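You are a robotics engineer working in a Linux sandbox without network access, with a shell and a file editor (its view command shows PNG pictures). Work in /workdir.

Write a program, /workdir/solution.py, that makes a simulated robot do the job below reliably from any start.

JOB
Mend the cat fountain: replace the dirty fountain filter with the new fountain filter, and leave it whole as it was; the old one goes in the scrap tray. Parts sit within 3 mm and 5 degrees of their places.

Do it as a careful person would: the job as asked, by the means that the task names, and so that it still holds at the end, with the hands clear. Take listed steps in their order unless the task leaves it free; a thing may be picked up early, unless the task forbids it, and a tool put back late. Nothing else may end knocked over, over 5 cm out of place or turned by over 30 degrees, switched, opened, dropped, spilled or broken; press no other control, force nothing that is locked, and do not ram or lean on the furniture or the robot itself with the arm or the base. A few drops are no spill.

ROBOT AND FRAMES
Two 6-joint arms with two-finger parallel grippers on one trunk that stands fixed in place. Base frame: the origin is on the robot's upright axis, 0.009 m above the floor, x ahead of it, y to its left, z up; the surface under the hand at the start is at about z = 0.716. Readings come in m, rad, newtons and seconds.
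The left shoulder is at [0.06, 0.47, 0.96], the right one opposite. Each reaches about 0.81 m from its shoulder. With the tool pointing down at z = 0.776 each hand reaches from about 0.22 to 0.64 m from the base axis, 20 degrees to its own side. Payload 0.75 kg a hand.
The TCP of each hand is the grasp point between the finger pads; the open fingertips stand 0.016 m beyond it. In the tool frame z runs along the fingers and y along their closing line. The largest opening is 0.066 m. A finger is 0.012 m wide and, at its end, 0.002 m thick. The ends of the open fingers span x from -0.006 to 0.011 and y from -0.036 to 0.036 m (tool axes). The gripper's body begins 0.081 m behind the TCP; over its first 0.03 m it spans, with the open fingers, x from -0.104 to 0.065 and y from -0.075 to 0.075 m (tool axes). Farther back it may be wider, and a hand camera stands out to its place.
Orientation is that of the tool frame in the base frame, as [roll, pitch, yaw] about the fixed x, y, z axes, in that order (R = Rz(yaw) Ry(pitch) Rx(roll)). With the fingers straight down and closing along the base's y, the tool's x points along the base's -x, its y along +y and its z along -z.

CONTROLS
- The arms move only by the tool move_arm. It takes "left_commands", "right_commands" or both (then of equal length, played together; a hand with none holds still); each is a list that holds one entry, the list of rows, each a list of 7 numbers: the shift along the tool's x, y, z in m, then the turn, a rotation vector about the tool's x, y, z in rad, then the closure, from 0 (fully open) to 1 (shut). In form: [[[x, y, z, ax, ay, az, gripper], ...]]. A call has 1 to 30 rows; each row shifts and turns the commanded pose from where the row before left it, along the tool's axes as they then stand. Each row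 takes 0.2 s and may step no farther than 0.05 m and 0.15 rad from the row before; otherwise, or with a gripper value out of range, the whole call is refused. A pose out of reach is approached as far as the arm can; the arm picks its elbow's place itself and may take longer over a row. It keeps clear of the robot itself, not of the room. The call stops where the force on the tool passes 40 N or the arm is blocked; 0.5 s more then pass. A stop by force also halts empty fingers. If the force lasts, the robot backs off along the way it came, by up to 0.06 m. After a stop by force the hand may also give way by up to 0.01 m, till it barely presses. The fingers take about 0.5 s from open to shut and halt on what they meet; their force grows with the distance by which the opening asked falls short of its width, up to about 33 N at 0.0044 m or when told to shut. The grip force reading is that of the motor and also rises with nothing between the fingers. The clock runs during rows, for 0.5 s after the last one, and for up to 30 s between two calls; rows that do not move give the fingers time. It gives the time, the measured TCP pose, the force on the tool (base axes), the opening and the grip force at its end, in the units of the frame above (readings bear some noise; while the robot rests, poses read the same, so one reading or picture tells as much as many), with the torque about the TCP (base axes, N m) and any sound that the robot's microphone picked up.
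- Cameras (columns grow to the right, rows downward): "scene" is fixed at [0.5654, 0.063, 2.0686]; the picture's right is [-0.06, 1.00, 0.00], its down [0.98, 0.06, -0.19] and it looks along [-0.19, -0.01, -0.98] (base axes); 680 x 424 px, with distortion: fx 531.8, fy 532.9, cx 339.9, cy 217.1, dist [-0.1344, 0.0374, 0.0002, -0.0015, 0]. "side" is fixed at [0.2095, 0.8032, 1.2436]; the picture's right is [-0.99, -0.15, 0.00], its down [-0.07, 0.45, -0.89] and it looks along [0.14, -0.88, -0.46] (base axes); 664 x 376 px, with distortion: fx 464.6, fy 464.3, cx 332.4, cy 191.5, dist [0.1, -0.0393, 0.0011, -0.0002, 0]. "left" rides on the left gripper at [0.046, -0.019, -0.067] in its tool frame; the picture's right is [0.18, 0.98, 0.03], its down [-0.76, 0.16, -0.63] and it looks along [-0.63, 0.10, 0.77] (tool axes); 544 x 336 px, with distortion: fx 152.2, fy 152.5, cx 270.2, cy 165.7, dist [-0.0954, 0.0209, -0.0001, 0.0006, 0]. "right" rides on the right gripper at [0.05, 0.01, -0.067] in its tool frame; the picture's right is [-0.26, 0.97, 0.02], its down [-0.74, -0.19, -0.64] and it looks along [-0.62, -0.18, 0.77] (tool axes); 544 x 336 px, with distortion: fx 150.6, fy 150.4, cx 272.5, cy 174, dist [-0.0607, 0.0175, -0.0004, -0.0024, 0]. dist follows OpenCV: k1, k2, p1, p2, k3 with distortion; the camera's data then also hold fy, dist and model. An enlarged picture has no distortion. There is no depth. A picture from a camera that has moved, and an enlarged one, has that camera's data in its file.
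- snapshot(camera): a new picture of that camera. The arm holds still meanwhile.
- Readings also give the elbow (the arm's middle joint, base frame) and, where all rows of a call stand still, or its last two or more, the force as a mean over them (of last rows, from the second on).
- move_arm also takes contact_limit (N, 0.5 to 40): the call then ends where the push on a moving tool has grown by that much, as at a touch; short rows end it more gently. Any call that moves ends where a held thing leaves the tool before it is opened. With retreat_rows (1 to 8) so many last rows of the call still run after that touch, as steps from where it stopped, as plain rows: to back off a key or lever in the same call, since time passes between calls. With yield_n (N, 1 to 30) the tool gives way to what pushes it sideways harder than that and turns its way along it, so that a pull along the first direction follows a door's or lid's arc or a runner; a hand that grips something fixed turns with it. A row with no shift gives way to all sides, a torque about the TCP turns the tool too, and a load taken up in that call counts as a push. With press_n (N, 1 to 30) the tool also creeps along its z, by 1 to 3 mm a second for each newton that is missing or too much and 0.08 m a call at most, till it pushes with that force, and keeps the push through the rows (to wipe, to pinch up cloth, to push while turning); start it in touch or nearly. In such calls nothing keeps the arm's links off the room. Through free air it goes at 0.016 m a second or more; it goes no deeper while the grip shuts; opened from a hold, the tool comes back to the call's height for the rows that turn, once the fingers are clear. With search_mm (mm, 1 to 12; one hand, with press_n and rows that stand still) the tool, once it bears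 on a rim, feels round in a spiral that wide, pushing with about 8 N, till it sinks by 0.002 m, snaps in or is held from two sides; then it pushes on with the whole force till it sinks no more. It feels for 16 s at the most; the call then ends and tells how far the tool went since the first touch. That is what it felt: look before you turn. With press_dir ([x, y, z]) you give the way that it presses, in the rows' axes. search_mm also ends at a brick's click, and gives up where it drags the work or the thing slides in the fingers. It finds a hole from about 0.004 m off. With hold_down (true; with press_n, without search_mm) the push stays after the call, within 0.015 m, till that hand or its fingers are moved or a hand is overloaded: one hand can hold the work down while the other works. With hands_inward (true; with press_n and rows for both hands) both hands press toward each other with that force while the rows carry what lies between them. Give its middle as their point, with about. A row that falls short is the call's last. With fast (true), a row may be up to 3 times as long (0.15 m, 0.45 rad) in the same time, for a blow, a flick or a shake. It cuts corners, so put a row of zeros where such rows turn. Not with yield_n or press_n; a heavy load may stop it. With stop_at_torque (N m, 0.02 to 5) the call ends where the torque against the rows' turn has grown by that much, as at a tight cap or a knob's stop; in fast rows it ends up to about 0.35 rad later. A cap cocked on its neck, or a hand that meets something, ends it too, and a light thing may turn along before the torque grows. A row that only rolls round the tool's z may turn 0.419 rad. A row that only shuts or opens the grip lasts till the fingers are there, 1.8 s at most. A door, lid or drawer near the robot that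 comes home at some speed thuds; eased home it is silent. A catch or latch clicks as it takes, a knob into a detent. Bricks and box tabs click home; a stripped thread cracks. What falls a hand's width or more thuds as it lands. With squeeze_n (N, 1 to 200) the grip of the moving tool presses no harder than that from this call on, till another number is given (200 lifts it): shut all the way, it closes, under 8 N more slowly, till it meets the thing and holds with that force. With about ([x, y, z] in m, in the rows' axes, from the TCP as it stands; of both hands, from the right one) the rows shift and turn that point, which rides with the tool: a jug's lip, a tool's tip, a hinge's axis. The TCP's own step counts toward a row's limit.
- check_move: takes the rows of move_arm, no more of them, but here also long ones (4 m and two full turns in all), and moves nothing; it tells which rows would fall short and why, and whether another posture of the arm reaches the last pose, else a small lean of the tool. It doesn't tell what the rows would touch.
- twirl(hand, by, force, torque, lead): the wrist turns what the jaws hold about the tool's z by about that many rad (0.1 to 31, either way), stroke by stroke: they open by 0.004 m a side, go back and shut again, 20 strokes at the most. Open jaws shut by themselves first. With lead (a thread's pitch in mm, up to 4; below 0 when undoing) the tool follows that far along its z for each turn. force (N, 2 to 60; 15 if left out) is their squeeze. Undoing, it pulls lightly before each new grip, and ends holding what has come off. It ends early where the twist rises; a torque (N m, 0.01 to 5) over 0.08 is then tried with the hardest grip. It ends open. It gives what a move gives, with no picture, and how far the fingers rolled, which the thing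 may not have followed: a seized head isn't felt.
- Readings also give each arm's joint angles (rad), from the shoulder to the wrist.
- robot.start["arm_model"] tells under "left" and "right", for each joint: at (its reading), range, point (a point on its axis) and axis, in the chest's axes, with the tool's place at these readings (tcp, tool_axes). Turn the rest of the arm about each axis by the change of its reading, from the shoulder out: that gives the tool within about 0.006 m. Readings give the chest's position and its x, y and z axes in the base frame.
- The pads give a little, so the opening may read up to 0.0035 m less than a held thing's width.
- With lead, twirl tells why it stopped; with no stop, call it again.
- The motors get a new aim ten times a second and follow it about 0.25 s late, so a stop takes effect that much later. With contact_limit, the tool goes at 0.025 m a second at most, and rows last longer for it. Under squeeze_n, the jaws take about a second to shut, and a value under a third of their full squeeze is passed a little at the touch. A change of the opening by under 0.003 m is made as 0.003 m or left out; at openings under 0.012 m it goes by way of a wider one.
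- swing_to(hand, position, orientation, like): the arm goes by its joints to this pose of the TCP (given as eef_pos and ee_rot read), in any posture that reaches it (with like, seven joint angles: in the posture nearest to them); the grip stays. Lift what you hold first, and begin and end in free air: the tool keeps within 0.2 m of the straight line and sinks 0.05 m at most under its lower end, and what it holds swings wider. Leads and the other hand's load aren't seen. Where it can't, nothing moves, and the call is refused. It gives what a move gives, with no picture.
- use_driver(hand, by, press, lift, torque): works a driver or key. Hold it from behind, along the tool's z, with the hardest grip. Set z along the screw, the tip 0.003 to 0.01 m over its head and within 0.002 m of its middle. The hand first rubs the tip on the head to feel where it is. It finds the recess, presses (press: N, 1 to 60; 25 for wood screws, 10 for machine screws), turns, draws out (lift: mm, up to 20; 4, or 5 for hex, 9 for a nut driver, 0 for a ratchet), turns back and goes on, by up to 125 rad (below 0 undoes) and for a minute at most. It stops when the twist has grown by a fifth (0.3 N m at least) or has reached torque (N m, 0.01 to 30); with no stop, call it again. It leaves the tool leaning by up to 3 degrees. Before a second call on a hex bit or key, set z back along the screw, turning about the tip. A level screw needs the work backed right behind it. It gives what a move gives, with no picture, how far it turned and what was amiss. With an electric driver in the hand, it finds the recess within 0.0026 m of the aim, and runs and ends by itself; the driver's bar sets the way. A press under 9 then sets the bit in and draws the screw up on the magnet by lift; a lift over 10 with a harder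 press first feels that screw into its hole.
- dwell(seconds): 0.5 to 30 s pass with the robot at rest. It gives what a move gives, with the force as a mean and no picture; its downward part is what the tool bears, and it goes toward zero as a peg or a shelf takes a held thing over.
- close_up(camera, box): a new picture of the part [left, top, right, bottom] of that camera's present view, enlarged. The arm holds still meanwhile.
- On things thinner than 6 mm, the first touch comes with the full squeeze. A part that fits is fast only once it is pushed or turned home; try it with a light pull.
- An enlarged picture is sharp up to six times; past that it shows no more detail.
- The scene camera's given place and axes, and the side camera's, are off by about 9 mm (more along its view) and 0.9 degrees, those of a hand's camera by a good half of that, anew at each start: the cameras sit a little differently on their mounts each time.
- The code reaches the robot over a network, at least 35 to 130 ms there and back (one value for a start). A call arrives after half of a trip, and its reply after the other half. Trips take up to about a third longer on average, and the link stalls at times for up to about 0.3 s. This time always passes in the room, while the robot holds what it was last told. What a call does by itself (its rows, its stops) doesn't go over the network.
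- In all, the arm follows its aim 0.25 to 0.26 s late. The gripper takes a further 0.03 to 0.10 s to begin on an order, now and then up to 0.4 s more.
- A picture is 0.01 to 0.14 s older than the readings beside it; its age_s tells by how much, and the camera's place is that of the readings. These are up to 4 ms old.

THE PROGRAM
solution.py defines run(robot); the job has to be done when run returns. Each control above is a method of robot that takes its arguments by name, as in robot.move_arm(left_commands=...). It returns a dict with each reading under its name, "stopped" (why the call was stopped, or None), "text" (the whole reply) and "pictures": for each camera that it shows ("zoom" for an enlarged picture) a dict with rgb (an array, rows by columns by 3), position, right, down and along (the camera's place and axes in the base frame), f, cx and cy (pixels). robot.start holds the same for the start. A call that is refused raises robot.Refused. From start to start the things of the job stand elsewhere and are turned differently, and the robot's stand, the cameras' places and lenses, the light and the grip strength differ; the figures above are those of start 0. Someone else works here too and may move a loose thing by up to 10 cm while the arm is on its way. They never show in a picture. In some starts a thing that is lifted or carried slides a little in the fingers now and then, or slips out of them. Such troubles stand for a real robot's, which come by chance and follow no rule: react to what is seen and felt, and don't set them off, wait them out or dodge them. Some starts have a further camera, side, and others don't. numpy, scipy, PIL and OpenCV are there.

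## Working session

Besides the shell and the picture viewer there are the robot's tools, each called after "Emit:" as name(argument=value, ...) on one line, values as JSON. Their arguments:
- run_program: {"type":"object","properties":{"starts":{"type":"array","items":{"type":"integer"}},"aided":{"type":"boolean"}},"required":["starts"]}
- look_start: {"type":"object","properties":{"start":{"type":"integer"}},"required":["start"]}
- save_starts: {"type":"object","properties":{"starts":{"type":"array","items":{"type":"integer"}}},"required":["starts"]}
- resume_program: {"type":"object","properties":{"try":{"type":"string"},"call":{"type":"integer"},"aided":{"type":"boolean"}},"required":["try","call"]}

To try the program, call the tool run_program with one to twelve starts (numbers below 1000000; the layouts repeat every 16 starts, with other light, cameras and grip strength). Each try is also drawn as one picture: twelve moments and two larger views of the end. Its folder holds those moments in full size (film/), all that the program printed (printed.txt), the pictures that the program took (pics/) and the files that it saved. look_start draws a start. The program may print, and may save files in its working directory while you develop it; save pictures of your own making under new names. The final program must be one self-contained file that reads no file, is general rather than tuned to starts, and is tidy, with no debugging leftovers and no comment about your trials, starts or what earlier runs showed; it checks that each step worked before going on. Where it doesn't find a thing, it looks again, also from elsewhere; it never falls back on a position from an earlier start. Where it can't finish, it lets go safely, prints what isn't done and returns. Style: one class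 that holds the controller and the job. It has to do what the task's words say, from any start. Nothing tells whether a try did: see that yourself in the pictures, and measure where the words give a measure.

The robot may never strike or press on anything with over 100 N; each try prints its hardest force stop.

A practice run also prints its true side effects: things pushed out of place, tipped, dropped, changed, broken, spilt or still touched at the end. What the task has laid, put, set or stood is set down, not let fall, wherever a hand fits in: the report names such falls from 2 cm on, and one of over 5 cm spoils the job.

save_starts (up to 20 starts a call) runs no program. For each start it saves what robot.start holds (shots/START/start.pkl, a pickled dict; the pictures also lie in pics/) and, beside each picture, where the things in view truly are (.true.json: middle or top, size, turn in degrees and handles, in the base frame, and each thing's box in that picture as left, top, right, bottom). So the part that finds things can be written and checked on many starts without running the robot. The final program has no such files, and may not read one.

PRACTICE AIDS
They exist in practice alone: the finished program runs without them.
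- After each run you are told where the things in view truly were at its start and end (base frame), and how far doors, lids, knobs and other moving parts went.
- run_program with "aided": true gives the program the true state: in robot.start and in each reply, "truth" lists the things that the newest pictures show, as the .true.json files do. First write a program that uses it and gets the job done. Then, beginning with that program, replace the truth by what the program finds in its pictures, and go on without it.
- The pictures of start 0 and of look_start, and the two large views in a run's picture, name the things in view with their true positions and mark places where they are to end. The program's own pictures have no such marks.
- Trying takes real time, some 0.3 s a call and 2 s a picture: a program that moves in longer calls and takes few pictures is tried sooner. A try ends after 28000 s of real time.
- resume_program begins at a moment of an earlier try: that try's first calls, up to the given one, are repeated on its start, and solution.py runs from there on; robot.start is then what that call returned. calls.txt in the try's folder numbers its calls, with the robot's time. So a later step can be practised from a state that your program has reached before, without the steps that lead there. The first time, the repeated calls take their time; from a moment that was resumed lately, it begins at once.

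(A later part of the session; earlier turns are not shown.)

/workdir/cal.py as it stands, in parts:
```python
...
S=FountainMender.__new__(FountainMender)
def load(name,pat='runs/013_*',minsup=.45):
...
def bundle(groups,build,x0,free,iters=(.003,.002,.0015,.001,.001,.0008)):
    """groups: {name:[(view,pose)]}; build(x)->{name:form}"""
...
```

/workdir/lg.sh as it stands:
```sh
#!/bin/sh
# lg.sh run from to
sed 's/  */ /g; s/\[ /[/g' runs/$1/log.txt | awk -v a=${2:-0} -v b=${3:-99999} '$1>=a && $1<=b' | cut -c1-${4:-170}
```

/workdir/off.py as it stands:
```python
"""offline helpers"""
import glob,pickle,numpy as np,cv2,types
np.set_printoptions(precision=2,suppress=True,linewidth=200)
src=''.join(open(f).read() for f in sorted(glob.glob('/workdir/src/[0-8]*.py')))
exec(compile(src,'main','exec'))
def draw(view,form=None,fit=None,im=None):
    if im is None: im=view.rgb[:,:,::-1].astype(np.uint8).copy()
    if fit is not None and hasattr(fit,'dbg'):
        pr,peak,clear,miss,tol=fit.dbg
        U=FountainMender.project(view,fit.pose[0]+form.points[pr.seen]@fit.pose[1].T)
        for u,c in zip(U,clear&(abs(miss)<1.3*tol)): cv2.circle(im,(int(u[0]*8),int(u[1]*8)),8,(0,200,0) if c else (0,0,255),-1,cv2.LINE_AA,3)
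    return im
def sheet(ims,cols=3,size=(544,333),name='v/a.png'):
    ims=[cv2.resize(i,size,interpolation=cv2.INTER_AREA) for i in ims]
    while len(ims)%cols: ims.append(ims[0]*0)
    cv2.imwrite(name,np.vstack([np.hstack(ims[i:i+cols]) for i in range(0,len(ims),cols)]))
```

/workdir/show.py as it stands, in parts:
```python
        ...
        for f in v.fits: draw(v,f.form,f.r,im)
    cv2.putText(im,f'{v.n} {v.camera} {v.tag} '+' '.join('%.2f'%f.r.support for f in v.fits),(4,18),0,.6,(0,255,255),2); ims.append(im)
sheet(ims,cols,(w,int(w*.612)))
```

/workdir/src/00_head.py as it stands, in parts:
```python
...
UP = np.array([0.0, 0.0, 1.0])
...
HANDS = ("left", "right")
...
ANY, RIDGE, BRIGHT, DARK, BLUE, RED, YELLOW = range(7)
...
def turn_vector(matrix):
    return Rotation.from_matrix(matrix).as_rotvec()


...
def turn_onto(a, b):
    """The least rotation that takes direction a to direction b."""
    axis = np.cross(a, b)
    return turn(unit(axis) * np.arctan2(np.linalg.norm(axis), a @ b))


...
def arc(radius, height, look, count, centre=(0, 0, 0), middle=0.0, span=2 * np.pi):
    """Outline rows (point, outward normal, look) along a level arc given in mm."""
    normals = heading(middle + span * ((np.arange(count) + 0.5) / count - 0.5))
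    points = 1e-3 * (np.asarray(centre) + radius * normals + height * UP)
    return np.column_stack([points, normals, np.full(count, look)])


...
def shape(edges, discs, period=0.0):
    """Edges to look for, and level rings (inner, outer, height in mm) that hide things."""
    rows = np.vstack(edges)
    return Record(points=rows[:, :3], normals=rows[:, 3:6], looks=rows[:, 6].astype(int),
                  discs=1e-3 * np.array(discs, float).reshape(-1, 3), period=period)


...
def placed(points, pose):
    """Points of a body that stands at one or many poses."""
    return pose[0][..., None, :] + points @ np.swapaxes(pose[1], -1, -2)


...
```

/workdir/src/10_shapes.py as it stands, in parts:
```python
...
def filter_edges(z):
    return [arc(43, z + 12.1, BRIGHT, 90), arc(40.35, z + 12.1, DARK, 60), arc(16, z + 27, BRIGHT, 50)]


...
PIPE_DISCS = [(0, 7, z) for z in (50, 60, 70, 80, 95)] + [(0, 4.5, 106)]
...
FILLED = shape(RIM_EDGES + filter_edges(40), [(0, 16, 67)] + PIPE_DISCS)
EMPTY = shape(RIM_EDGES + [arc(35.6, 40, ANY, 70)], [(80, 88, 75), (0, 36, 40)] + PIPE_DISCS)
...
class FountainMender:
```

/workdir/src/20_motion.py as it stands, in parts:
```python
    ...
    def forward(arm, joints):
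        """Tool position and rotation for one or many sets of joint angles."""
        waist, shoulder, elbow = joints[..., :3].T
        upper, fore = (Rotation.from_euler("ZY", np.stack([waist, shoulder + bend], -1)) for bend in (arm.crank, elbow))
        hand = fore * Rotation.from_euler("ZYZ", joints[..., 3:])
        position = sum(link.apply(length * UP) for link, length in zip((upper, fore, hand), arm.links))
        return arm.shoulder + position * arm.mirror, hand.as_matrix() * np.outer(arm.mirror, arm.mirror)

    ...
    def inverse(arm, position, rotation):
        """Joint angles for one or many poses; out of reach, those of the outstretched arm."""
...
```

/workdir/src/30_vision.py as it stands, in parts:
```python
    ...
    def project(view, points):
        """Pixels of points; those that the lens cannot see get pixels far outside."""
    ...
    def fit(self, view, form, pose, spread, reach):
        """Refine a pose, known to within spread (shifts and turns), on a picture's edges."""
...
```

```bash
cd /workdir && cat > ov.sh <<'EOF'
#!/bin/sh
for r in "$@"; do echo "== $r"; ./lg.sh $r | grep -E "PLAN|MISHAP|HEIGHT|LANDED|WIDE|heard|FIND.*(True|tilt [1-9])" | sed 's/ mv .*heard/ heard/; s/PLAN //' | cut -c1-${W:-75} | tr '\n' ';'; echo; done
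EOF
chmod +x ov.sh; ./ov.sh 015_start0 015_start1 015_start5
```

```text
== 015_start0
11.2 flower spout left cost 5.3 [24. -99.9 -81.5] [500. 200. 721.9];22.6 flower spout left cost 5.2 [24. -111.1 -92.6] [490. 195. 711.6];52.3 heard: pop;81.6 LANDED [5.8 -2.6 3. ];85.7 cover left cost 5.5 [24. 18.8 63.5] [410. 430. 711.6];120.0 LANDED [4.7 1.1 7.7];124.1 dirty filter right cost 5.3 [24. 85.2 79.6] [471.5 -129.4 715.6];165.9 LANDED [4.5 4.3 2. ];170.9 new filter left cost 4.0 [24. -107.6 -121.1] [408.6 38.5 754.5];219.3 MISHAP the left hand does not get to its place;220.7 new filter left cost 3.3 [24. -121.1 -108.4] [375. 220. 711.6];234.2 LANDED [-2.4 1.1 4.6];288.1 new filter left cost 4.2 [24. -97.3 -111. ] [409. 39.3 751.6];302.9 MISHAP the new filter is not seen as it should be;340.6 new filter left cost 4.0 [24. -102.1 -121. ] [409. 39.2 751.6];388.2 HEIGHT [-1.5 0.9 0.4];392.3 cover left cost 3.9 [24. -76.6 -120.4] [400.5 43. 780.4];433.4 HEIGHT [0.4 -0.3 5.9];437.5 flower spout left cost 4.6 [24. -92.2 -115.9] [401.9 43.8 813.2];466.9 HEIGHT [1.3 0.3 5.7];479.7 MISHAP the spout did not snap home;490.6 FIND flower spout views 181 182 1.00 [404.2 45.1 833.6] tilt 0 True;528.8 flower spout left cost 4.6 [24. -101.3 -101.3] [403.8 40.8 807.6];593.1 HEIGHT [1.7 -1.6 4.9];600.4 MISHAP stopped in row 4 (left hand): the force on the tool passed its;613.8 FIND flower spout views 227 228 1.00 [403.3 47.4 833.3] tilt 0 True;651.8 flower spout left cost 4.6 [24. -101.3 -101.3] [402.4 42.5 807.6];715.7 HEIGHT [2. -2.4 -0.4];723.3 MISHAP stopped in row 4 (left hand): the force on the tool passed its;736.9 FIND flower spout views 272 273 1.00 [402.1 47.2 826.8] tilt 0 True;760.5 flower spout left cost 4.6 [24. -101.2 -101.2] [403.3 42.4 807.6];825.6 HEIGHT [1.7 -3.5 -0.4];833.0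 MISHAP stopped in row 4 (left hand): the force on the tool passed its;846.5 FIND flower spout views 311 312 1.00 [402.2 49. 831.1] tilt 0 True;871.0 flower spout left cost 4.6 [24. -101.2 -101.2] [401.3 45.5 807.6];938.2 HEIGHT [1.4 -2.7 -0.4];951.0 MISHAP the spout did not snap home;962.8 FIND flower spout views 352 353 1.00 [402.7 49. 832. ] tilt 0 True;987.4 flower spout left cost 4.6 [24. -101.1 -101.1] [402. 45.4 807.6];1055.3 HEIGHT [1.3 -2.1 -0.2];1068.2 MISHAP the spout did not snap home;
== 015_start1
11.3 flower spout right cost 5.2 [24. 91.3 110.3] [260. -120. 729.8];22.1 flower spout right cost 5.3 [24. 120.8 136.8] [260. -165. 720.5];51.3 heard: pop;79.3 LANDED [-1.8 1.7 -1. ];83.2 cover right cost 8.7 [24. 70.7 84.4] [295. 20. 720.5];109.4 LANDED [2.6 4.3 0.2];113.3 dirty filter right cost 3.5 [24. 130.8 116.6] [354.2 -322.6 724.5];144.3 LANDED [6.2 3.4 1.7];148.2 new filter right cost 5.6 [24. 19.6 0.7] [433.4 -148.8 757.6];197.0 HEIGHT [2.7 -0.8 -0.4];200.9 cover right cost 4.9 [24. 84.6 71.3] [436.5 -148.9 789.4];243.2 HEIGHT [2.6 2.5 21.6];252.7 HEIGHT [2. 2.2 21.7];262.1 HEIGHT [2.2 1.7 21.8];269.1 HEIGHT [2.4 1.5 21.7];269.1 MISHAP the cover does not go onto the pipe;270.3 cover right cost 6.6 [24. 70.4 84.4] [295. 20. 720.5];285.6 LANDED [3.6 2.7 0.3];301.7 cover right cost 5.3 [12. 83.8 70.6] [438.5 -150.2 789.5];344.8 HEIGHT [2.3 1. 21.8];356.7 HEIGHT [1.4 0.3 21.9];364.9 HEIGHT [2.4 0.3 21.7];370.8 HEIGHT [2.1 1. 21.8];370.8 MISHAP the cover does not go onto the pipe;371.7 cover right cost 8.2 [12. 70.2 83.9] [300. 20. 720.5];386.6 LANDED [1.4 4.9 0.6];402.4 cover right cost 5.3 [12. 83.7 70.1] [439.6 -149.5 789.5];443.1 MISHAP the right hand does not get to its place;444.3 cover right cost 8.2 [12. 69.9 83.7] [305. 25. 720.5];456.9 LANDED [-0.6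 0.3 -0. ];472.6 cover right cost 5.3 [24. 82.4 68.7] [439.6 -149.4 789.5];518.6 HEIGHT [2. 2.4 0.7];522.5 flower spout right cost 4.3 [24. 127.3 114.2] [439.5 -143.7 816.7];552.4 HEIGHT [1. -0.7 -0.1];555.1 heard: snap;
== 015_start5
10.8 flower spout left cost 5.1 [24. -128.7 -98.2] [330. 325. 725.3];21.6 flower spout left cost 5.0 [24. -128.6 -128.6] [255. 150. 723.6];51.1 heard: pop;81.3 LANDED [1. -6. -0.6];85.4 cover left cost 5.4 [24. 11.5 54.6] [350. 390. 723.6];122.8 LANDED [3.2 -2.7 -3.8];127.7 dirty filter right cost 4.4 [24. 127.1 148.3] [408.2 -194.7 727.6];166.2 LANDED [5.9 3.1 1.6];170.3 new filter left cost 4.2 [24. -100.8 -118.8] [352.2 -13.1 752.4];226.3 HEIGHT [0.3 0. 0.2];230.8 cover left cost 3.8 [24. 54.2 12.5] [353.3 -11.9 790.1];279.0 HEIGHT [0.2 -1.9 20.8];285.3 HEIGHT [1.1 -1.2 21.4];291.7 HEIGHT [0.3 -1.5 20.9];303.5 HEIGHT [1.3 -2.3 21.6];303.5 MISHAP the cover does not go onto the pipe;304.5 cover left cost 3.4 [12. 11.6 64.6] [350. 390. 723.6];323.4 LANDED [4.2 -0.2 -3.6];334.1 FIND flower spout views 115 116 0.77 [250.8 152.5 747.6] tilt 37 Fals;334.1 cover left cost 3.8 [24. 53.8 2. ] [352.7 -12.6 792.6];380.6 HEIGHT [2. -0.2 20.8];391.2 MISHAP the left hand does not get to its place;392.6 cover left cost 4.0 [24. 1.3 98.1] [350. 625. 723.6];411.8 LANDED [-4.1 -0.4 -4.7];422.4 cover left cost 3.9 [24. 97.4 1.2] [352.7 -12.8 792.6];471.9 HEIGHT [-1.1 -0.4 12.7];484.1 HEIGHT [0.1 -1.1 7. ];493.9 HEIGHT [0.2 -0.7 7.1];504.8 HEIGHT [1.4 -1.4 6.5];509.7 flower spout left cost 4.8 [24. -128.6 -143.9] [355.9 -7.2 819.6];546.4 HEIGHT [-0.7 0.5 6.6];552.8 MISHAP stopped in row 1 (left hand): the force on the tool passed its;564.3 FIND flower spout views 225 226 1.00 [354.8 -8.4 831. ] tilt 0 True;564.3 flower spout right cost 4.6 [24. 107.6 107.6]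 [353. -7.9 819.6];605.6 heard: pop stops so far: 1, the hardest at 40 N;633.3 HEIGHT [0.8 0.4 0.3];636.1 heard: snap stops so far: 1, the hardest at 40 N;
```

```bash
cd /workdir && ./lg.sh 015_start0 203 220 | cut -c1-130; ./lg.sh 015_start0 418 438 | cut -c1-130;  ./lg.sh 015_start1 226 253 | cut -c1-130 | grep -v load
```

```text
203.1 mv l by [0. 0. 128.6] err [-1.6 0.8 -2. ] 0.4 F [-2.2 0.6 -10.9] w 29.4 
203.1 load 43 0.97/0.70 grip-pad [-0. 0.3 0.2] turn [0.2 0.1 0.1]
206.1 mv l by [74.2 -219.4 -2. ] err [0.4 1.3 -2.9] 0.6 F [-21.3 20.4 -2. ] w 29.4 
206.1 load 44 0.86/0.70 grip-pad [-0. 0.4 0.2] turn [0.1 0.1 0. ]
207.5 mv l by [-0.4 -1.3 -11.8] err [-0.5 0.8 -0.2] 0.6 F [5.6 -5.2 5.7] w 29.4 
207.5 load 45 0.88/0.70 grip-pad [0. 0.3 0.1] turn [-0.1 0. -0. ]
207.5 see 45 FILTER 0.88/0.70 EMPTY 0.64/0.47 d [-1.8 3.5 -3.2] skew [-6.1 -1.4]
208.8 mv l by [-1.3 2.7 -3.2] err [1.2 3.2 -2.9] 0.3 F [22.3 -21.5 -2.9] w 29.4 
208.8 load 46 0.90/0.70 grip-pad [0. 0.3 0.1] turn [0. 0. 0.]
208.8 see 46 FILTER 0.90/0.70 EMPTY 0.68/0.50 d [-1.2 0.4 0.8] skew [-6.1 -1.3]
210.1 mv l by [-2.4 -2.8 3.7] err [-0.9 0.4 -2.9] 0.5 F [10.3 -8.3 -6.2] w 29.4 
210.1 load 47 0.91/0.70 grip-pad [-0. 0.3 0.1] turn [-0. 0. -0.]
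210.1 see 47 FILTER 0.91/0.70 EMPTY 0.62/0.49 d [0.2 -0.5 -0.2] skew [-6. -1.3]
211.3 mv l by [1. -0.9 2.8] err [-0. 0.9 0.2] 0.3 F [-4.5 4.5 -8. ] w 29.4 
211.3 load 48 0.89/0.70 grip-pad [0. 0.3 0.1] turn [0. 0. 0.]
211.3 see 48 FILTER 0.89/0.70 EMPTY 0.66/0.48 d [0.1 0.2 -0. ] skew [-5.9 -1.3]
212.8 mv l by [0.1 -0.7 -11.3] err [1.1 -1.4 6.9] 0.8 F [8.8 -7.1 12.4] w 29.4 
212.8 load 49 0.91/0.70 grip-pad [0. 0.3 0.2] turn [-0.3 -1.1 -0.1]
212.8 tip 50 0.78/1.00 d [2.5 -2. 0. ]
214.4 mv l by [1.6 -0.5 -6.9] err [0.6 -1.1 6.8] 0.7 F [-14.9 12.1 8.9] w 29.4 
214.4 load 51 0.92/0.70 grip-pad [0. 0.4 0.2] turn [-0.2 -0.4 -0.1]
214.4 tip 52 0.75/1.00 d [1.2 -0.2 0. ]
216.0 mv l by [0.6 1. -6.9] err [0.1 -1.4 6.5] 0.7 F [-19.8 17.3 7.3] w 29.4 
216.0 load 53 0.89/0.70 grip-pad [0. 0.3 0.2] turn [-0. -0.1 -0. ]
216.0 tip 54 0.70/1.00 d [0.5 -0. 0. ]
217.6 mv l by [0.4 1.4 -6.5] err [0.7 -2.3 6. ] 0.7 F [-21.1 17. 8. ] w 29.3 
217.6 load 55 0.89/0.70 grip-pad [0.1 0.3 0.2] turn [-0.1 -0.3 -0. ]
217.6 tip 56 0.78/1.00 d [0.4 -0.2 -0. ]
219.3 mv l by [-0.3 2.2 -6.1] err [0.4 -2.5 5.9] 0.6 F [5.3 -7.1 13.1] w 29.4 
219.3 load 57 0.88/0.70 grip-pad [0.1 0.3 0.2] turn [-0.4 -1.1 -0.2]
219.3 tip 58 0.70/1.00 d [-0. 0.1 0. ]
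219.3 MISHAP the left hand does not get to its place
418.9 mv l by [3.7 -1.4 3.9] err [-0.2 -1.2 1. ] 0.4 F [-5. 4.9 -1.9] w 38.5 
418.9 load 156 0.88/0.64 grip-pad [2.3 0.3 1. ] turn [-0. 0. -0.]
418.9 tip 157 1.00/1.00 d [0.1 -0.5 0.2]
420.6 mv l by [0.4 0.7 -11.8] err [-1.6 0.6 -1.7] 0.3 F [4.4 -3.5 3.1] w 38.5 
420.6 load 158 0.85/0.64 grip-pad [2.3 0.3 1. ] turn [0.1 -0. 0. ]
420.6 tip 159 0.88/1.00 d [0.5 0.1 0.1]
422.0 mv l by [2.1 -0.5 1.8] err [-0.2 0.1 -0.6] 0.2 F [-16.8 13.4 -1.2] w 38.4 
422.0 load 160 0.85/0.64 grip-pad [2.3 0.2 1.1] turn [-0.1 0.2 -0. ]
422.0 tip 161 1.00/1.00 d [-0. -0.4 0.1]
423.6 mv l by [0.1 -0.4 0.9] err [1.1 0. -0.2] 0.2 F [-2.6 1.7 -9.1] w 38.4 
423.6 load 162 0.90/0.64 grip-pad [2.3 0.2 1. ] turn [-0. -0.2 -0. ]
423.6 tip 163 1.00/1.00 d [-0.1 0.2 0.1]
425.0 mv l by [-1.3 0.3 0. ] err [0.4 0.8 -2.3] 0.5 F [18.1 -16.9 -7.2] w 38.4 
425.0 load 164 0.88/0.64 grip-pad [2.3 0.3 1. ] turn [0.1 0. 0. ]
425.0 tip 165 1.00/1.00 d [0.3 0. 0.1]
426.4 mv l by [-0. -0.9 2.5] err [-1.3 0.4 -2.1] 0.3 F [-11.1 8.9 -4.7] w 38.4 
426.4 load 166 0.87/0.64 grip-pad [2.3 0.3 1.1] turn [-0. 0.2 -0. ]
426.4 tip 167 1.00/1.00 d [-0.1 -0.2 0.1]
427.9 mv l by [0. 0. -4.] err [0.2 -0.3 0.5] 0.4 F [4.8 -3.7 4.1] w 38.4 [0. 0. 0.] 
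428.9 mv l by [-0.2 0.3 -4.5] err [0.2 0.2 -0.2] 0.1 F [-10.6 10.3 2.1] w 38.4 [0. 0. 0.] 
429.9 mv l by [-0.2 -0.2 -3.8] err [0.5 -0.2 0. ] 0.3 F [4.8 -2. 3.6] w 38.4 [0. 0. 0.] 
431.0 mv l by [-0.5 0.2 -4. ] err [0.4 0.3 2. ] 0.4 F [-7.3 8.6 5.5] w 38.4 [0. 0. 0.] 
432.0 mv l by [0. 0. -4.] err [0.3 -0.2 4. ] 0.1 F [3.2 -1.3 8.4] w 38.4 [0. 0. 0.] 
433.4 mv l by [-0.3 0.2 -8. ] err [1.1 -0.7 4.1] 0.8 F [1.2 1.3 9.3] w 38.4 [0. 0. 0.] 
433.4 HEIGHT [0.4 -0.3 5.9]
434.4 mv l by [0. 0. -1.] err [0. -0.1 1. ] 0.2 F [-5.1 6.3 5.7] w 38.4 [0. 0. 0.] 
435.6 jaws l w 66.0 0.0 moved [1.1 -0.3 -0.1] F [-2.3 2. 3.7] 
437.5 mv l by [0. 0. 40.] err [-0.3 -0.7 2.5] 0.2 F [-3.8 1.9 -8.3] w 66.0 
437.5 see 168 COVERED 0.84/0.84 COVERED 0.84/0.84 d [-0.2 2.3 5.7] skew [2.1 4. ]
437.5 PLAN flower spout left cost 4.6 [24. -92.2 -115.9] [401.9 43.8 813.2]
228.7 mv r by [141.8 -176.5 0.3] err [3.3 -1.4 -0.5] 0.6 F [14.5 10.4 -6.8] w 38.1 
230.2 mv r by [-3.4 1.5 -21.8] err [-0.4 -0.9 -2.6] 0.6 F [2. 1.3 4.8] w 38.1 
230.2 tip 63 0.60/0.70 d [0. 0. 0.]
231.5 mv r by [0.4 0.9 2.6] err [0.2 -1.2 -1.3] 0.3 F [6. 3. -9.9] w 38.1 
231.5 tip 65 0.40/1.00 d [0. 0. 0.]
232.6 mv r by [-0.2 1.2 1.3] err [0.6 0.2 1.9] 0.5 F [12.3 7.9 -7. ] w 38.1 
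232.6 tip 67 0.67/1.00 d [-0.6 1.8 0. ]
233.9 mv r by [-1.2 1.6 -1.9] err [0.3 0.7 0.3] 0.7 F [-9.7 -7.9 1.6] w 38.1 
233.9 tip 69 0.63/1.00 d [0.4 -0. 0. ]
235.3 mv r by [0.1 -0.8 -11.3] err [0.5 -1.4 -1.7] 0.8 F [0.9 1.2 4.2] w 38.1 
235.3 tip 71 0.83/1.00 d [-0.3 0.3 0. ]
236.5 mv r by [-0.8 1.7 1.7] err [-0.8 1.2 -1. ] 0.3 F [12.8 6.4 -10.1] w 38.1 
236.5 tip 73 0.82/1.00 d [0.1 0.3 -0. ]
237.7 mv r by [0.9 -0.9 1. ] err [0.7 0.3 0.7] 0.1 F [10.5 6.8 -7.5] w 38.1 
237.7 tip 75 0.83/1.00 d [0. -0.2 0. ]
238.9 mv r by [-0.7 -0.5 -0.7] err [-0. -0.8 -1.3] 0.5 F [4.4 2.2 -0.1] w 38.1 
238.9 tip 77 0.82/1.00 d [-0. -0.3 0. ]
240.1 mv r by [-0. 0.6 1.3] err [1.6 1.5 2. ] 0.3 F [-10.2 -6. -2.5] w 38.1 
240.1 tip 79 0.85/1.00 d [0.3 0.2 0. ]
241.3 mv r by [0. 0. -4.] err [0.5 -0.2 -0.2] 0.2 F [2.2 1.5 5.6] w 38.1 [0. 0. 0.] 
242.3 mv r by [-0.5 0.2 -3.8] err [0.4 0.6 1.6] 0.2 F [2. 0. 8.5] w 38.1 [0. 0. 0.] 
243.2 mv r by [-0.4 -0.6 -5.6] err [1. 1. 5.6] 0.4 F [-0.6 -1.1 13.3] w 38.1 [0. 0. 0.] 
243.2 HEIGHT [2.6 2.5 21.6]
244.4 mv r by [-2.4 -2.4 15.4] err [1.1 0.1 0.5] 0.5 F [-0.5 -0.5 -11.4] w 38.1 
244.4 tip 81 0.65/1.00 d [1.3 0.7 0. ]
245.8 mv r by [0.2 0.6 -11.5] err [0.3 -0.5 1. ] 0.3 F [2.2 2.2 4.8] w 38.1 
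245.8 tip 83 0.83/1.00 d [-0.5 0. 0. ]
247.0 mv r by [-0.7 0.6 -1. ] err [0. 0.2 -0.7] 0.0 F [-1.7 -2. 4.2] w 38.1 
247.0 tip 85 0.88/1.00 d [-0.2 -0.3 0. ]
248.2 mv r by [-0.2 -0.5 0.6] err [-0.7 -0.8 -1. ] 0.6 F [7.9 6.9 -10.3] w 38.1 
248.2 tip 87 0.78/1.00 d [0.4 0.4 -0. ]
249.3 mv r by [1. 1.2 1.1] err [-0.1 -1.1 0. ] 0.2 F [9.3 6. -9. ] w 38.1 
249.3 tip 89 0.82/1.00 d [0.1 -0.1 0. ]
250.6 mv r by [0.3 0.9 -0. ] err [-0.2 1.7 -1.5] 0.1 F [-11.2 -8.7 1.2] w 38.1 
250.6 tip 91 0.92/1.00 d [-0.1 0.3 0. ]
251.7 mv r by [0. 0. -4.] err [1.7 0.3 1.2] 0.3 F [-0.9 0.3 6.1] w 38.1 [0. 0. 0.] 
252.7 mv r by [-1.7 -0.3 -5.2] err [1.9 0.7 5.1] 0.9 F [-0.5 -3. 13. ] w 38.1 [0. 0. 0.] 
252.7 HEIGHT [2. 2.2 21.7]
```

```bash
cd /workdir && ./lg.sh 015_start0 170 440 | grep " see " | sed 's/ d .*skew/ /' | cut -c1-70 | tr '\n' ';'; python3 - <<'EOF'
from off import *
V=pickle.load(open('runs/015_start0/views.pkl','rb'))
ims=[]
for i in (len(V)-1,168,169,48,167,182):
    v=V[i]; im=draw(v)
    if i in(48,167):
        for f in v.fits: draw(v,f.form,f.r,im)
    cv2.putText(im,f'{v.n} {v.camera}',(4,18),0,.6,(0,255,255),2); ims.append(im)
sheet(ims,2,(760,465))
EOF
```

```text
170.9 see 37 FILTER 1.00/0.94 FILTER 1.00/0.93  [0.7 0.5];170.9 see 38 TRAY 1.00/0.78 TRAY 1.00/0.78  [0.6 0.8];190.6 see 39 EMPTY 0.75/0.88 EMPTY 0.76/0.87  [-6.2 -1.4];193.7 see 40 FILTER 1.00/1.00 FILTER 0.99/1.00  [-0.7 2. ];196.3 see 41 FILTER 0.98/0.97 FILTER 0.98/0.97  [-0.4 2. ];198.0 see 42 FILTER 0.99/0.87  [-0.4 1.9];207.5 see 45 FILTER 0.88/0.70 EMPTY 0.64/0.47  [-6.1 -1.4];208.8 see 46 FILTER 0.90/0.70 EMPTY 0.68/0.50  [-6.1 -1.3];210.1 see 47 FILTER 0.91/0.70 EMPTY 0.62/0.49  [-6. -1.3];211.3 see 48 FILTER 0.89/0.70 EMPTY 0.66/0.48  [-5.9 -1.3];238.3 see 62 FILTER 0.99/0.91 FILTER 0.16/1.00  [-0.3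 1.8];297.8 see 98 EMPTY 0.78/0.89 EMPTY 0.82/0.89  [-1.7 4.2];300.3 see 99 FILTER 0.97/1.00 FILTER 0.97/1.00  [-1. 2.2];302.9 see 100 FILTER 0.18/0.93  [-1. 2.2];350.0 see 128 EMPTY 0.81/0.87 EMPTY 0.85/0.86  [-2.7 3.7];353.1 see 129 FILTER 1.00/1.00 FILTER 0.99/1.00  [-0.8 2. ];355.8 see 130 FILTER 0.98/0.94 FILTER 0.98/0.94  [-0.4 1.9];357.6 see 131 FILTER 0.99/0.88  [-0.5 2. ];358.8 see 132 FILTER 0.99/0.88  [-0.4 2. ];368.6 see 135 FILTER 0.89/0.71 EMPTY 0.82/0.48  [-2.6 3.7];392.3 see 146 FILLED 0.79/0.86 FILLED 0.80/0.86  [0.1 3.8];396.1 see 147 FILLED 0.71/0.92 FILLED 0.73/0.91  [-0.4 4.6];400.5 see 148 COVER 0.90/0.95 COVER 0.90/0.96  [-1.2 1.5];403.0 see 149 COVER 0.88/0.81 COVER 0.87/0.82  [-0.8 1.4];404.7 see 150 COVER 0.91/0.73  [-0.6 1.5];405.9 see 151 COVER 0.91/0.73  [-0.7 1.6];437.5 see 168 COVERED 0.84/0.84 COVERED 0.84/0.84  [2.1 4. ];
```

View /workdir/v/a.png

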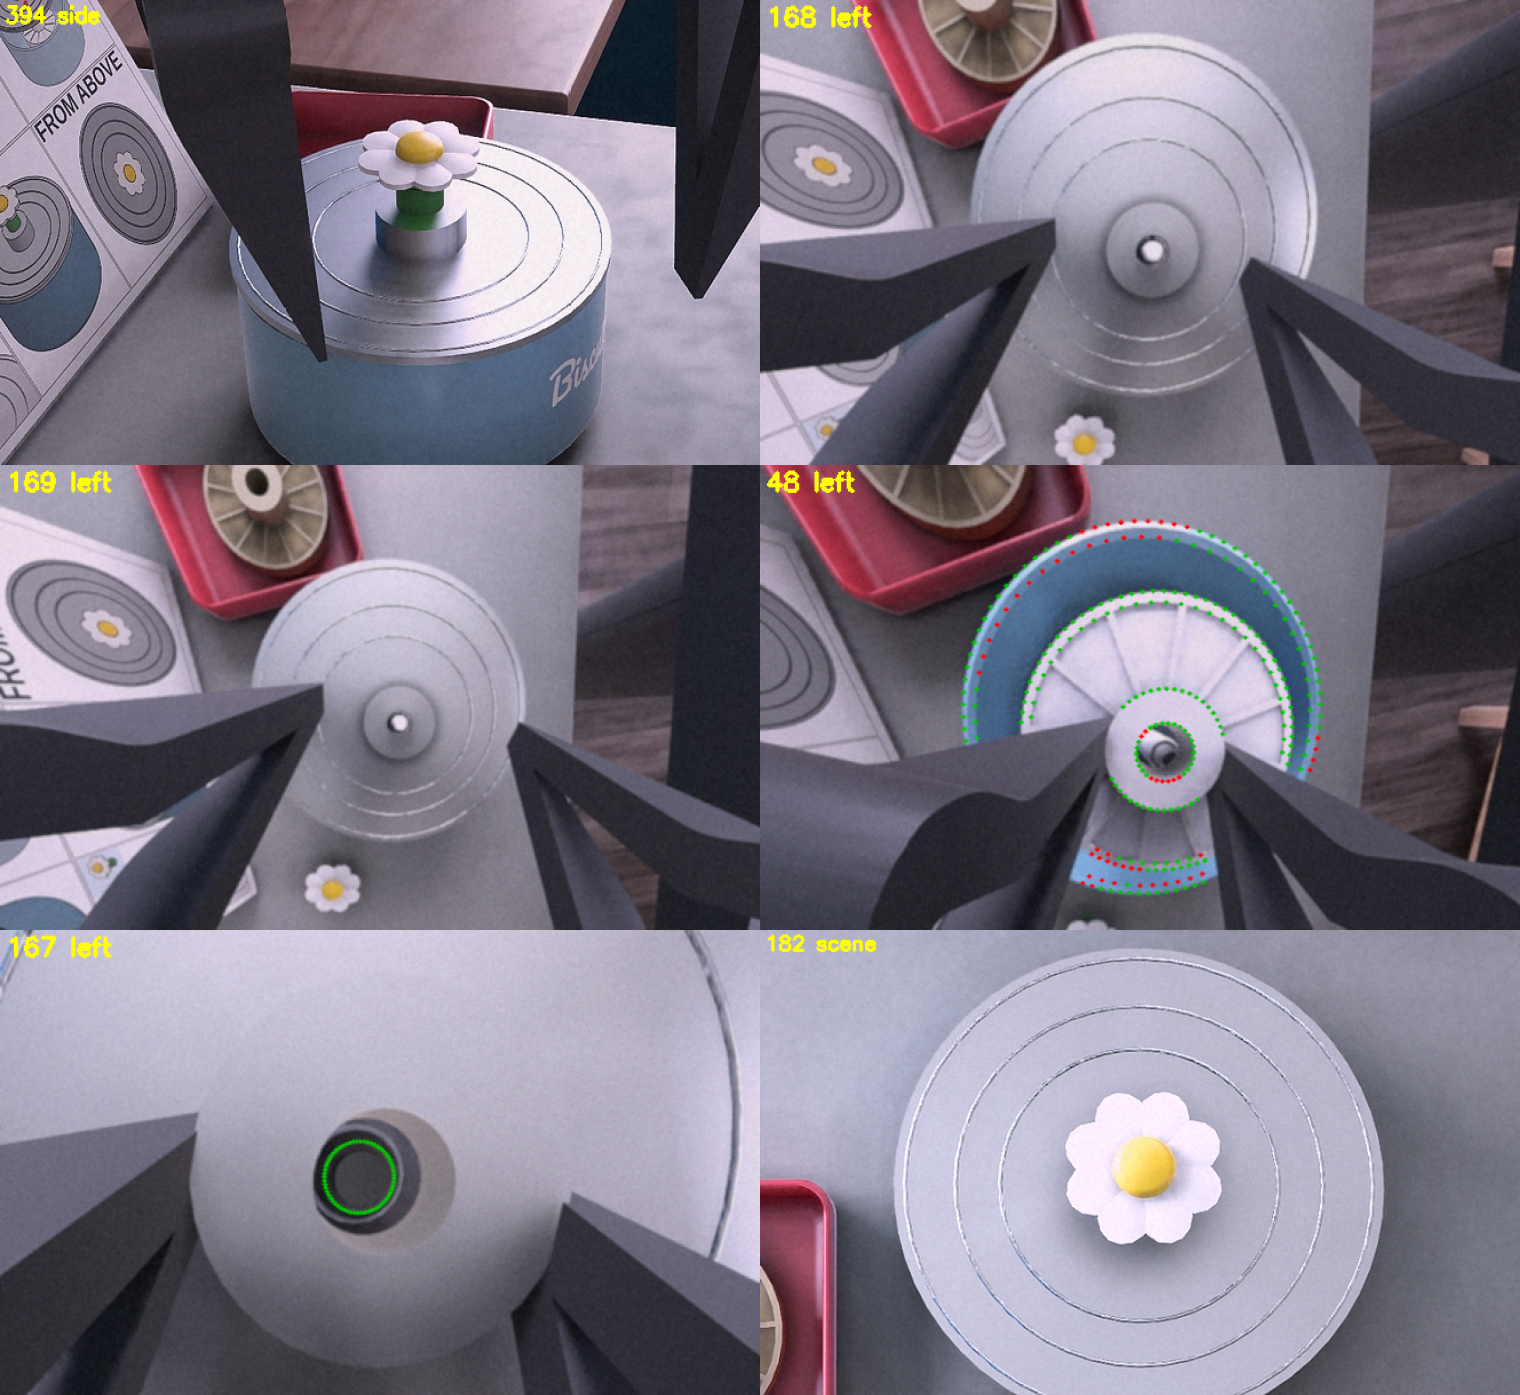

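```bash
cd /workdir && cat > crop.py <<'EOF'
"""crop.py run:idx,... cols size : views cropped to their best fit"""
import sys
from off import *
ims=[]; C={}
for a in sys.argv[1].split(','):
    r,i=a.split(':'); V=C.setdefault(r,None) or pickle.load(open(f'runs/{r}/views.pkl','rb')); C[r]=V
    v=V[int(i)]; f=max([f for f in v.fits if f.name==v.fits[-1].name],key=lambda f:f.r.support)
    U=FountainMender.project(v,placed(f.form.points,f.r.pose)); c=(U.min(0)+U.max(0))/2; h=np.ptp(U,axis=0).max()*float(sys.argv[4] if len(sys.argv)>4 else .55); n=int(sys.argv[3]); k=n/2/h
    im=cv2.warpAffine(draw(v),np.array([[k,0,n/2-k*c[0]],[0,k,n/2-k*c[1]]]),(n,n),flags=cv2.INTER_CUBIC)
    pr,peak,clear,miss,tol=f.r.dbg
    for u,g in zip((U[pr.seen]-c)*k+n/2,clear&(abs(miss)<1.3*tol)): cv2.circle(im,(int(u[0]*8),int(u[1]*8)),8,(0,200,0) if g else (0,0,255),-1,cv2.LINE_AA,3)
    cv2.putText(im,f'{a} {f.name} {f.r.support:.2f}',(4,18),0,.5,(0,255,255),1); ims.append(im)
sheet(ims,int(sys.argv[2]),(n,n))
EOF
for r in 1 2 5 6 8; do ./lg.sh 015_start$r | grep -E "see [0-9]+ EMPTY" | sed 's/ d .*skew/ /'| head -1; done; python3 - <<'EOF'
import json,glob
f=sorted(glob.glob('/workdir/shots/0/pics/*scene*.true.json'))[0]; print(json.dumps([t for t in json.load(open(f)) if 'cover' in t['name']] if isinstance(json.load(open(f)),list) else json.load(open(f)))[:600])
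EOF
```

```text
160.9 see 38 EMPTY 0.87/0.88 EMPTY 0.86/0.88  [1. 1.5]
204.5 see 38 EMPTY 0.92/0.87 EMPTY 0.92/0.87  [0.8 0.2]
187.0 see 39 EMPTY 0.92/0.88 EMPTY 0.91/0.88  [-0.1 -1.2]
171.0 see 42 EMPTY 0.88/0.88 EMPTY 0.86/0.89  [0.3 -0.1]
189.7 see 38 EMPTY 0.85/0.83 EMPTY 0.87/0.84  [-1.3 -2.1]
{"time_s": 0.0, "things": [{"name": "cat fountain basin", "centre": [0.408, 0.036, 0.77], "size": [0.172, 0.172, 0.107], "yaw": -103.0, "tilt": 0, "foot_top_z": [0.716, 0.823]}, {"name": "new fountain filter", "centre": [0.35, 0.242, 0.73], "size": [0.086, 0.086, 0.027], "yaw": 140.0, "tilt": 0, "foot_top_z": [0.716, 0.743], "box": [404, 228, 434, 261]}, {"name": "fountain cover", "centre": [0.408, 0.036, 0.798], "size": [0.176, 0.176, 0.026], "yaw": -103.0, "tilt": 0, "foot_top_z": [0.785, 0.811], "box": [299, 222, 372, 294]}, {"name": "flower spout", "centre": [0.408, 0.036, 0.828], "size": 
```

```bash
cd /workdir && python3 crop.py 015_start0:39,015_start0:128,015_start0:147,015_start1:38,015_start6:42,015_start8:38 3 500
```

```text
(no output)
```

View /workdir/v/a.png

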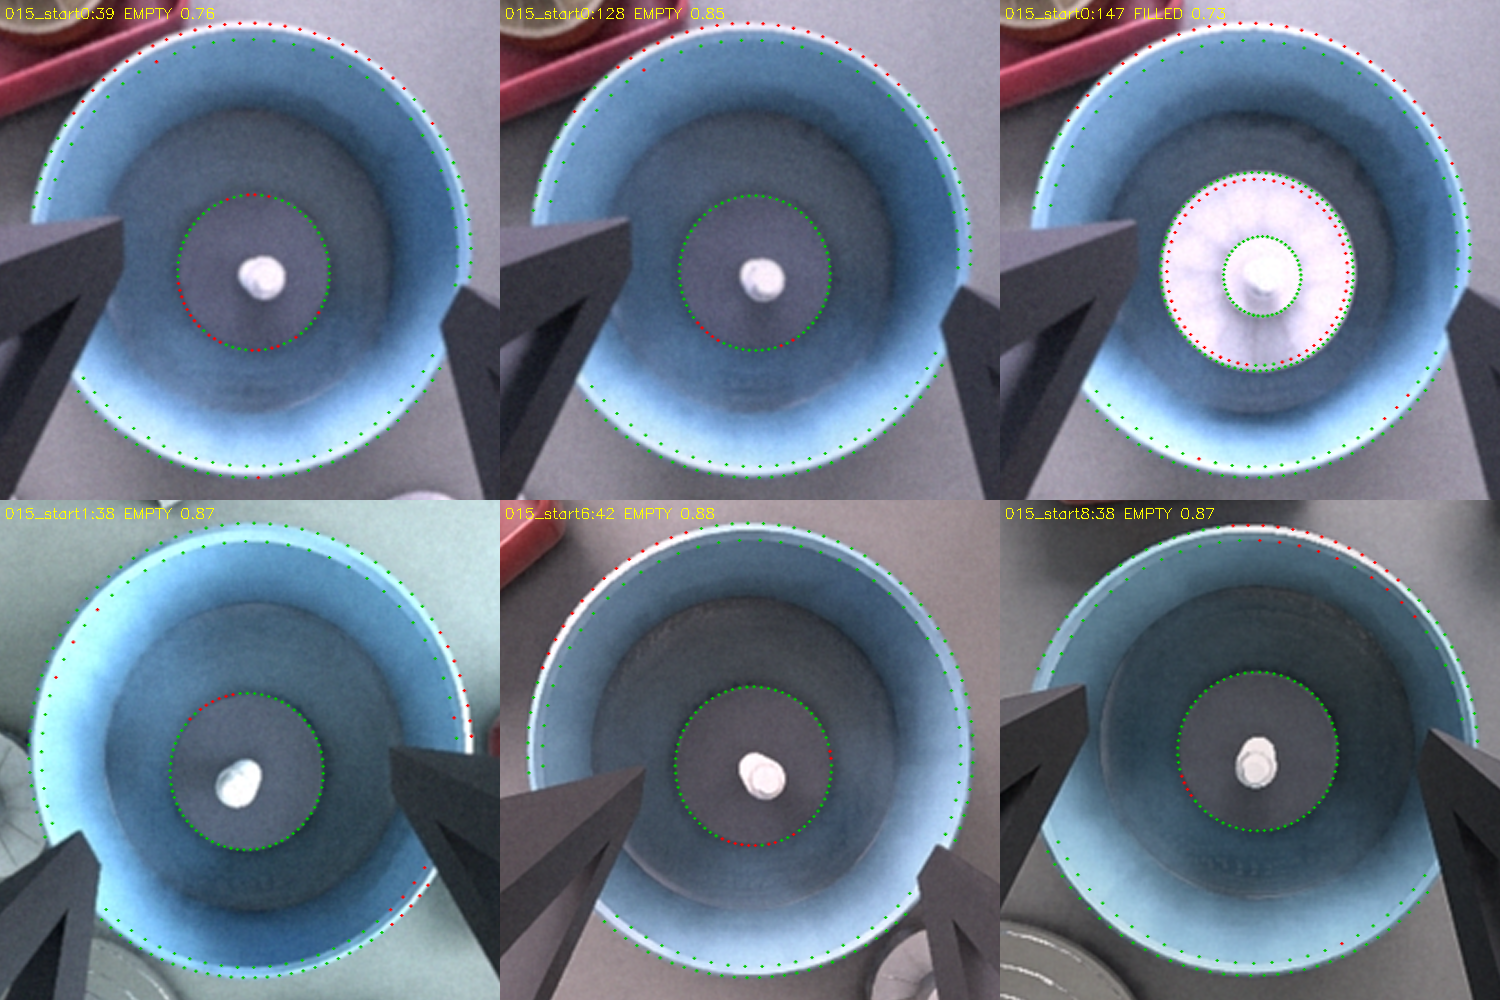

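```bash
cd /workdir && cat cal.py; cat > an15.py <<'EOF'
from off import *
import sys
def data(d):
    V=pickle.load(open(d+'/views.pkl','rb')); raw,arms=pickle.load(open(d+'/raw.pkl','rb')); R={r[3]['time']:r[3] for r in raw}; out=[]
    for v in V:
        if v.camera not in HANDS or not v.fits or v.screens or v.time not in R or v.fits[0].name=='?': continue
        f=max(v.fits,key=lambda f:f.r.support)
        if f.r.support<.7: continue
        o=R[v.time]; a=arms[v.camera]; p=np.array(o[a.name+'_eef_pos']); Rr=Rotation.from_euler('xyz',o[a.name+'_ee_rot']).as_matrix()
        out.append(Record(v=v,f=f,arm=a,p=p,R=Rr,q=FountainMender.inverse(a,p,Rr),S=v.tool[1]@Rr.T))
    return out
def feats(o):
    a=o.arm; P,Rs=FountainMender.forward(a,o.q+1e-5*np.eye(6)); p,R=FountainMender.forward(a,o.q)
    ax=np.array([turn_vector(r@R.T) for r in Rs])/1e-5; dz=(P-p)[:,2]/1e-5
    return np.vstack([ax*.03,R.T*.02,ax*dz[:,None]*.15,np.eye(3)*.005]).T[:2]
def skew(o,pose=None): return turn_vector(turn_onto((pose or o.f.r.pose)[1][:,2],UP)@o.S)[:2]
def loo(O,Y):
    A=np.array([feats(o) for o in O]); res=[]
    w=np.array([1/.03 if o.f.name in('EMPTY','FILLED') else 1/.005 for o in O])
    for i in range(len(O)):
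        k=np.arange(len(O))!=i; B=(A[k]*w[k,None,None]).reshape(-1,A.shape[2]); x=np.linalg.solve(B.T@B+np.eye(B.shape[1]),B.T@(Y[k]*w[k,None]).ravel()); res.append(Y[i]-A[i]@x)
    return np.degrees(res)
if __name__=='__main__':
    E={}
    for d in sorted(glob.glob('runs/015_*'))+['runs/014_start3','runs/014_start13']:
        D=data(d)
        for h in HANDS:
            O=[o for o in D if o.arm.name==h]
            if len(O)<12: continue
            Y=np.array([skew(o) for o in O])
            for o,r in zip(O,loo(O,Y)): E.setdefault(o.f.name,[]).append(np.linalg.norm(r))
    for k,e in E.items(): print(k,len(e),np.percentile(e,[50,80,95,100]))
EOF
python3 an15.py
```

```text
from off import *
import sys
from scipy import sparse
from scipy.sparse.linalg import lsqr
S=FountainMender.__new__(FountainMender)
def load(name,pat='runs/013_*',minsup=.45):
    out=[]
    for d in sorted(glob.glob(pat)):
        for v in pickle.load(open(d+'/views.pkl','rb')):
            F=[f for f in v.fits if f.name==name]
            if F and v.camera in HANDS:
                f=max(F,key=lambda f:f.r.support)
                if f.r.support>minsup: v.rgb=v.rgb.astype(np.float32); v.d=d; v.screens=[s for s in v.screens if s[0] is not f.form]; out.append([v,f.r.pose])
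    return out
def bundle(groups,build,x0,free,iters=(.003,.002,.0015,.001,.001,.0008)):
    """groups: {name:[(view,pose)]}; build(x)->{name:form}"""
    x=dict(x0)
    for reach in iters:
        F=build(x); dF={k:build({**x,k:x[k]+.1}) for k in free}; H=np.eye(len(free))*1e-2; g=np.zeros(len(free)); res={}
        for name,items in groups.items():
            for it in items:
                v,pose=it; f=F[name]; pr=S.edge_profiles(v,f,pose,reach)
                st=pr.strength; peak=np.argmax(st*(1-.5*(pr.offsets/pr.offsets[0])**2),1); h=st[np.arange(len(peak)),peak]
                clear=(peak>0)&(peak<st.shape[1]-1)&(h>1+1.3*st.min(1)); m=pr.offsets[peak]; tol=max(.5,reach*.35*pr.scale)
                w=clear*h/(h+4)/(1+(m/tol)**2)/tol**2
                B=np.column_stack([np.sum((S.project(v,placed(dF[k][name].points[pr.seen],pose))-pr.pixels)*pr.across,1)/.1 for k in free]); A=pr.slopes
                AA=np.linalg.inv(A.T@(A*w[:,None])+np.diag([1e4]*3+[100]*3)); AB=A.T@(B*w[:,None]); Am=A.T@(w*m)
                H+=B.T@(B*w[:,None])-AB.T@AA@AB; g+=B.T@(w*m)-AB.T@AA@Am; it.append((AA,AB,Am,pr.pivot))
                ok=np.full(len(f.points),np.nan); ok[pr.seen]=clear&(abs(m)<1.3*max(.6,.0003*pr.scale)); res.setdefault(name,[]).append(ok)
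        dx=np.linalg.solve(H,g)
        for k,d in zip(free,dx): x[k]+=d
        for items in groups.values():
            for it in items:
                AA,AB,Am,pv=it.pop(); c=AA@(Am-AB@dx); T=turn(c[3:]); it[1]=(pv+c[:3]+T@(it[1][0]-pv),T@it[1][1])
    print({k:'%.2f±%.2f'%(x[k],e) for k,e in zip(free,np.sqrt(np.diag(np.linalg.inv(H))))})
    for name,r in res.items():
        r=np.array(r); f=F[name]; key=np.round(np.c_[apart(f.points,(0,0))*1e3,f.points[:,2]*1e3],1); key[(f.looks==BRIGHT)&(key[:,0]>20)&(key[:,0]<29),0]=27
        print(name,len(r),'support %.2f'%np.nanmean(r),[(*k.tolist(),round(float(np.nanmean(r[:,(key==k).all(1)])),2)) for k in np.unique(key,axis=0)])
    return x
WHOLE 76 [0.63 1.37 1.75 3.51]
SPOUT 45 [0.38 0.96 2.51 4.15]
COVERED 42 [0.2  0.41 2.28 2.75]
COVER 64 [0.16 0.27 0.49 2.11]
EMPTY 11 [0.86 2.36 5.92 8.27]
FILTER 66 [0.28 0.38 0.82 0.94]
FILLED 43 [0.77 1.46 1.73 1.97]
TRAY 11 [0.32 0.52 0.96 1.35]
```

```bash
cd /workdir && cat > cal2.py <<'EOF'
from cal import *
import an15
x0=dict(ro=86,zo=75,ri=80.8,zi=75,rf=81,zf=8,rp=35.6,rs=7,zs=95,rb=7)
def build(x,outer=ANY,floor=True,inner=True):
    rim=[arc(x['ro'],x['zo'],outer,100)]+[arc(x['ri'],x['zi'],DARK,70)]*inner+[arc(x['rf'],x['zf'],DARK,70)]*floor
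    return dict(FILLED=shape(rim+filter_edges(40),[(0,43,52),(0,16,67)]+PIPE_DISCS),EMPTY=shape(rim+[arc(x['rp'],40,ANY,50),arc(x['rs'],x['zs'],BRIGHT,30),arc(x['rb'],40,BRIGHT,30)],[(80,88,75),(0,36,40)]+PIPE_DISCS))
if __name__=='__main__':
    G={n:load(n,'runs/01[45]_*',.6) for n in('EMPTY','FILLED')}
    G={n:[i for i in g if not i[0].screens] for n,g in G.items()}
    x=bundle(G,build,x0,['ro','ri','zf','rp','rs','rb'],(.004,.003,.002,.0015,.001,.001,.0008))
    DD=[[o for o in an15.data(d) if o.arm.name==h] for d in sorted(glob.glob('runs/015_*'))+['runs/014_start3','runs/014_start13'] for h in HANDS]
    for kw in (dict(outer=ANY),dict(outer=BLUE),dict(outer=BRIGHT),dict(outer=ANY,floor=False),dict(outer=ANY,inner=False)):
        F=build(x,**kw); E={}
        for O in DD:
            if len(O)<12: continue
            Y=[];Su=[]
            for o in O:
                r=o.f.r
                if o.f.name in F: o.v.rgb=o.v.rgb.astype(np.float32); r=S.fit(o.v,F[o.f.name],o.f.pose,o.f.spread,o.f.reach)
                Y.append(an15.skew(o,r.pose)); Su.append(r.support)
            for o,r,su in zip(O,an15.loo(O,np.array(Y)),Su): E.setdefault(o.f.name,[]).append((np.linalg.norm(r),su))
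        for k in F: e=np.array(E[k]); print(kw,k,np.percentile(e[:,0],[50,80,95,100]),np.percentile(e[:,1],[0,10,50]))
EOF
python3 cal2.py
```

```text
{'ro': '85.03±0.02', 'ri': '80.85±0.02', 'zf': '7.90±0.06', 'rp': '35.08±0.03', 'rs': '7.15±0.03', 'rb': '7.00±10.00'}
EMPTY 12 support 0.74 [(7.0, 40.0, nan), (7.1, 95.0, 0.75), (35.1, 40.0, 0.92), (80.9, 75.0, 0.61), (81.0, 7.9, 0.63), (85.0, 75.0, 0.79)]
FILLED 52 support 0.80 [(16.0, 67.0, 1.0), (40.3, 52.1, 0.71), (40.4, 52.1, 0.69), (43.0, 52.1, 1.0), (80.9, 75.0, 0.78), (81.0, 7.9, 0.66), (85.0, 75.0, 0.67)]
{'outer': 0} FILLED [0.68 1.12 1.57 2.14] [0.49 0.65 0.78]
{'outer': 0} EMPTY [1.42 1.63 2.48 2.72] [0.66 0.67 0.71]
{'outer': 4} FILLED [0.69 1.13 1.33 1.49] [0.63 0.65 0.76]
{'outer': 4} EMPTY [0.62 1.67 2.13 2.56] [0.49 0.63 0.69]
{'outer': 2} FILLED [0.63 1.02 1.44 1.58] [0.63 0.67 0.73]
{'outer': 2} EMPTY [1.3  1.64 2.16 2.61] [0.7  0.71 0.73]
{'outer': 0, 'floor': False} FILLED [0.59 1.19 1.56 1.99] [0.59 0.65 0.81]
{'outer': 0, 'floor': False} EMPTY [0.94 1.38 2.8  3.98] [0.69 0.74 0.75]
{'outer': 0, 'inner': False} FILLED [0.61 1.03 1.55 2.15] [0.49 0.67 0.78]
{'outer': 0, 'inner': False} EMPTY [1.27 1.69 2.01 2.24] [0.71 0.73 0.74]/workdir/cal.py:38: RuntimeWarning: Mean of empty slice
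  print(name,len(r),'support %.2f'%np.nanmean(r),[(*k.tolist(),round(float(np.nanmean(r[:,(key==k).all(1)])),2)) for k in np.unique(key,axis=0)])
```

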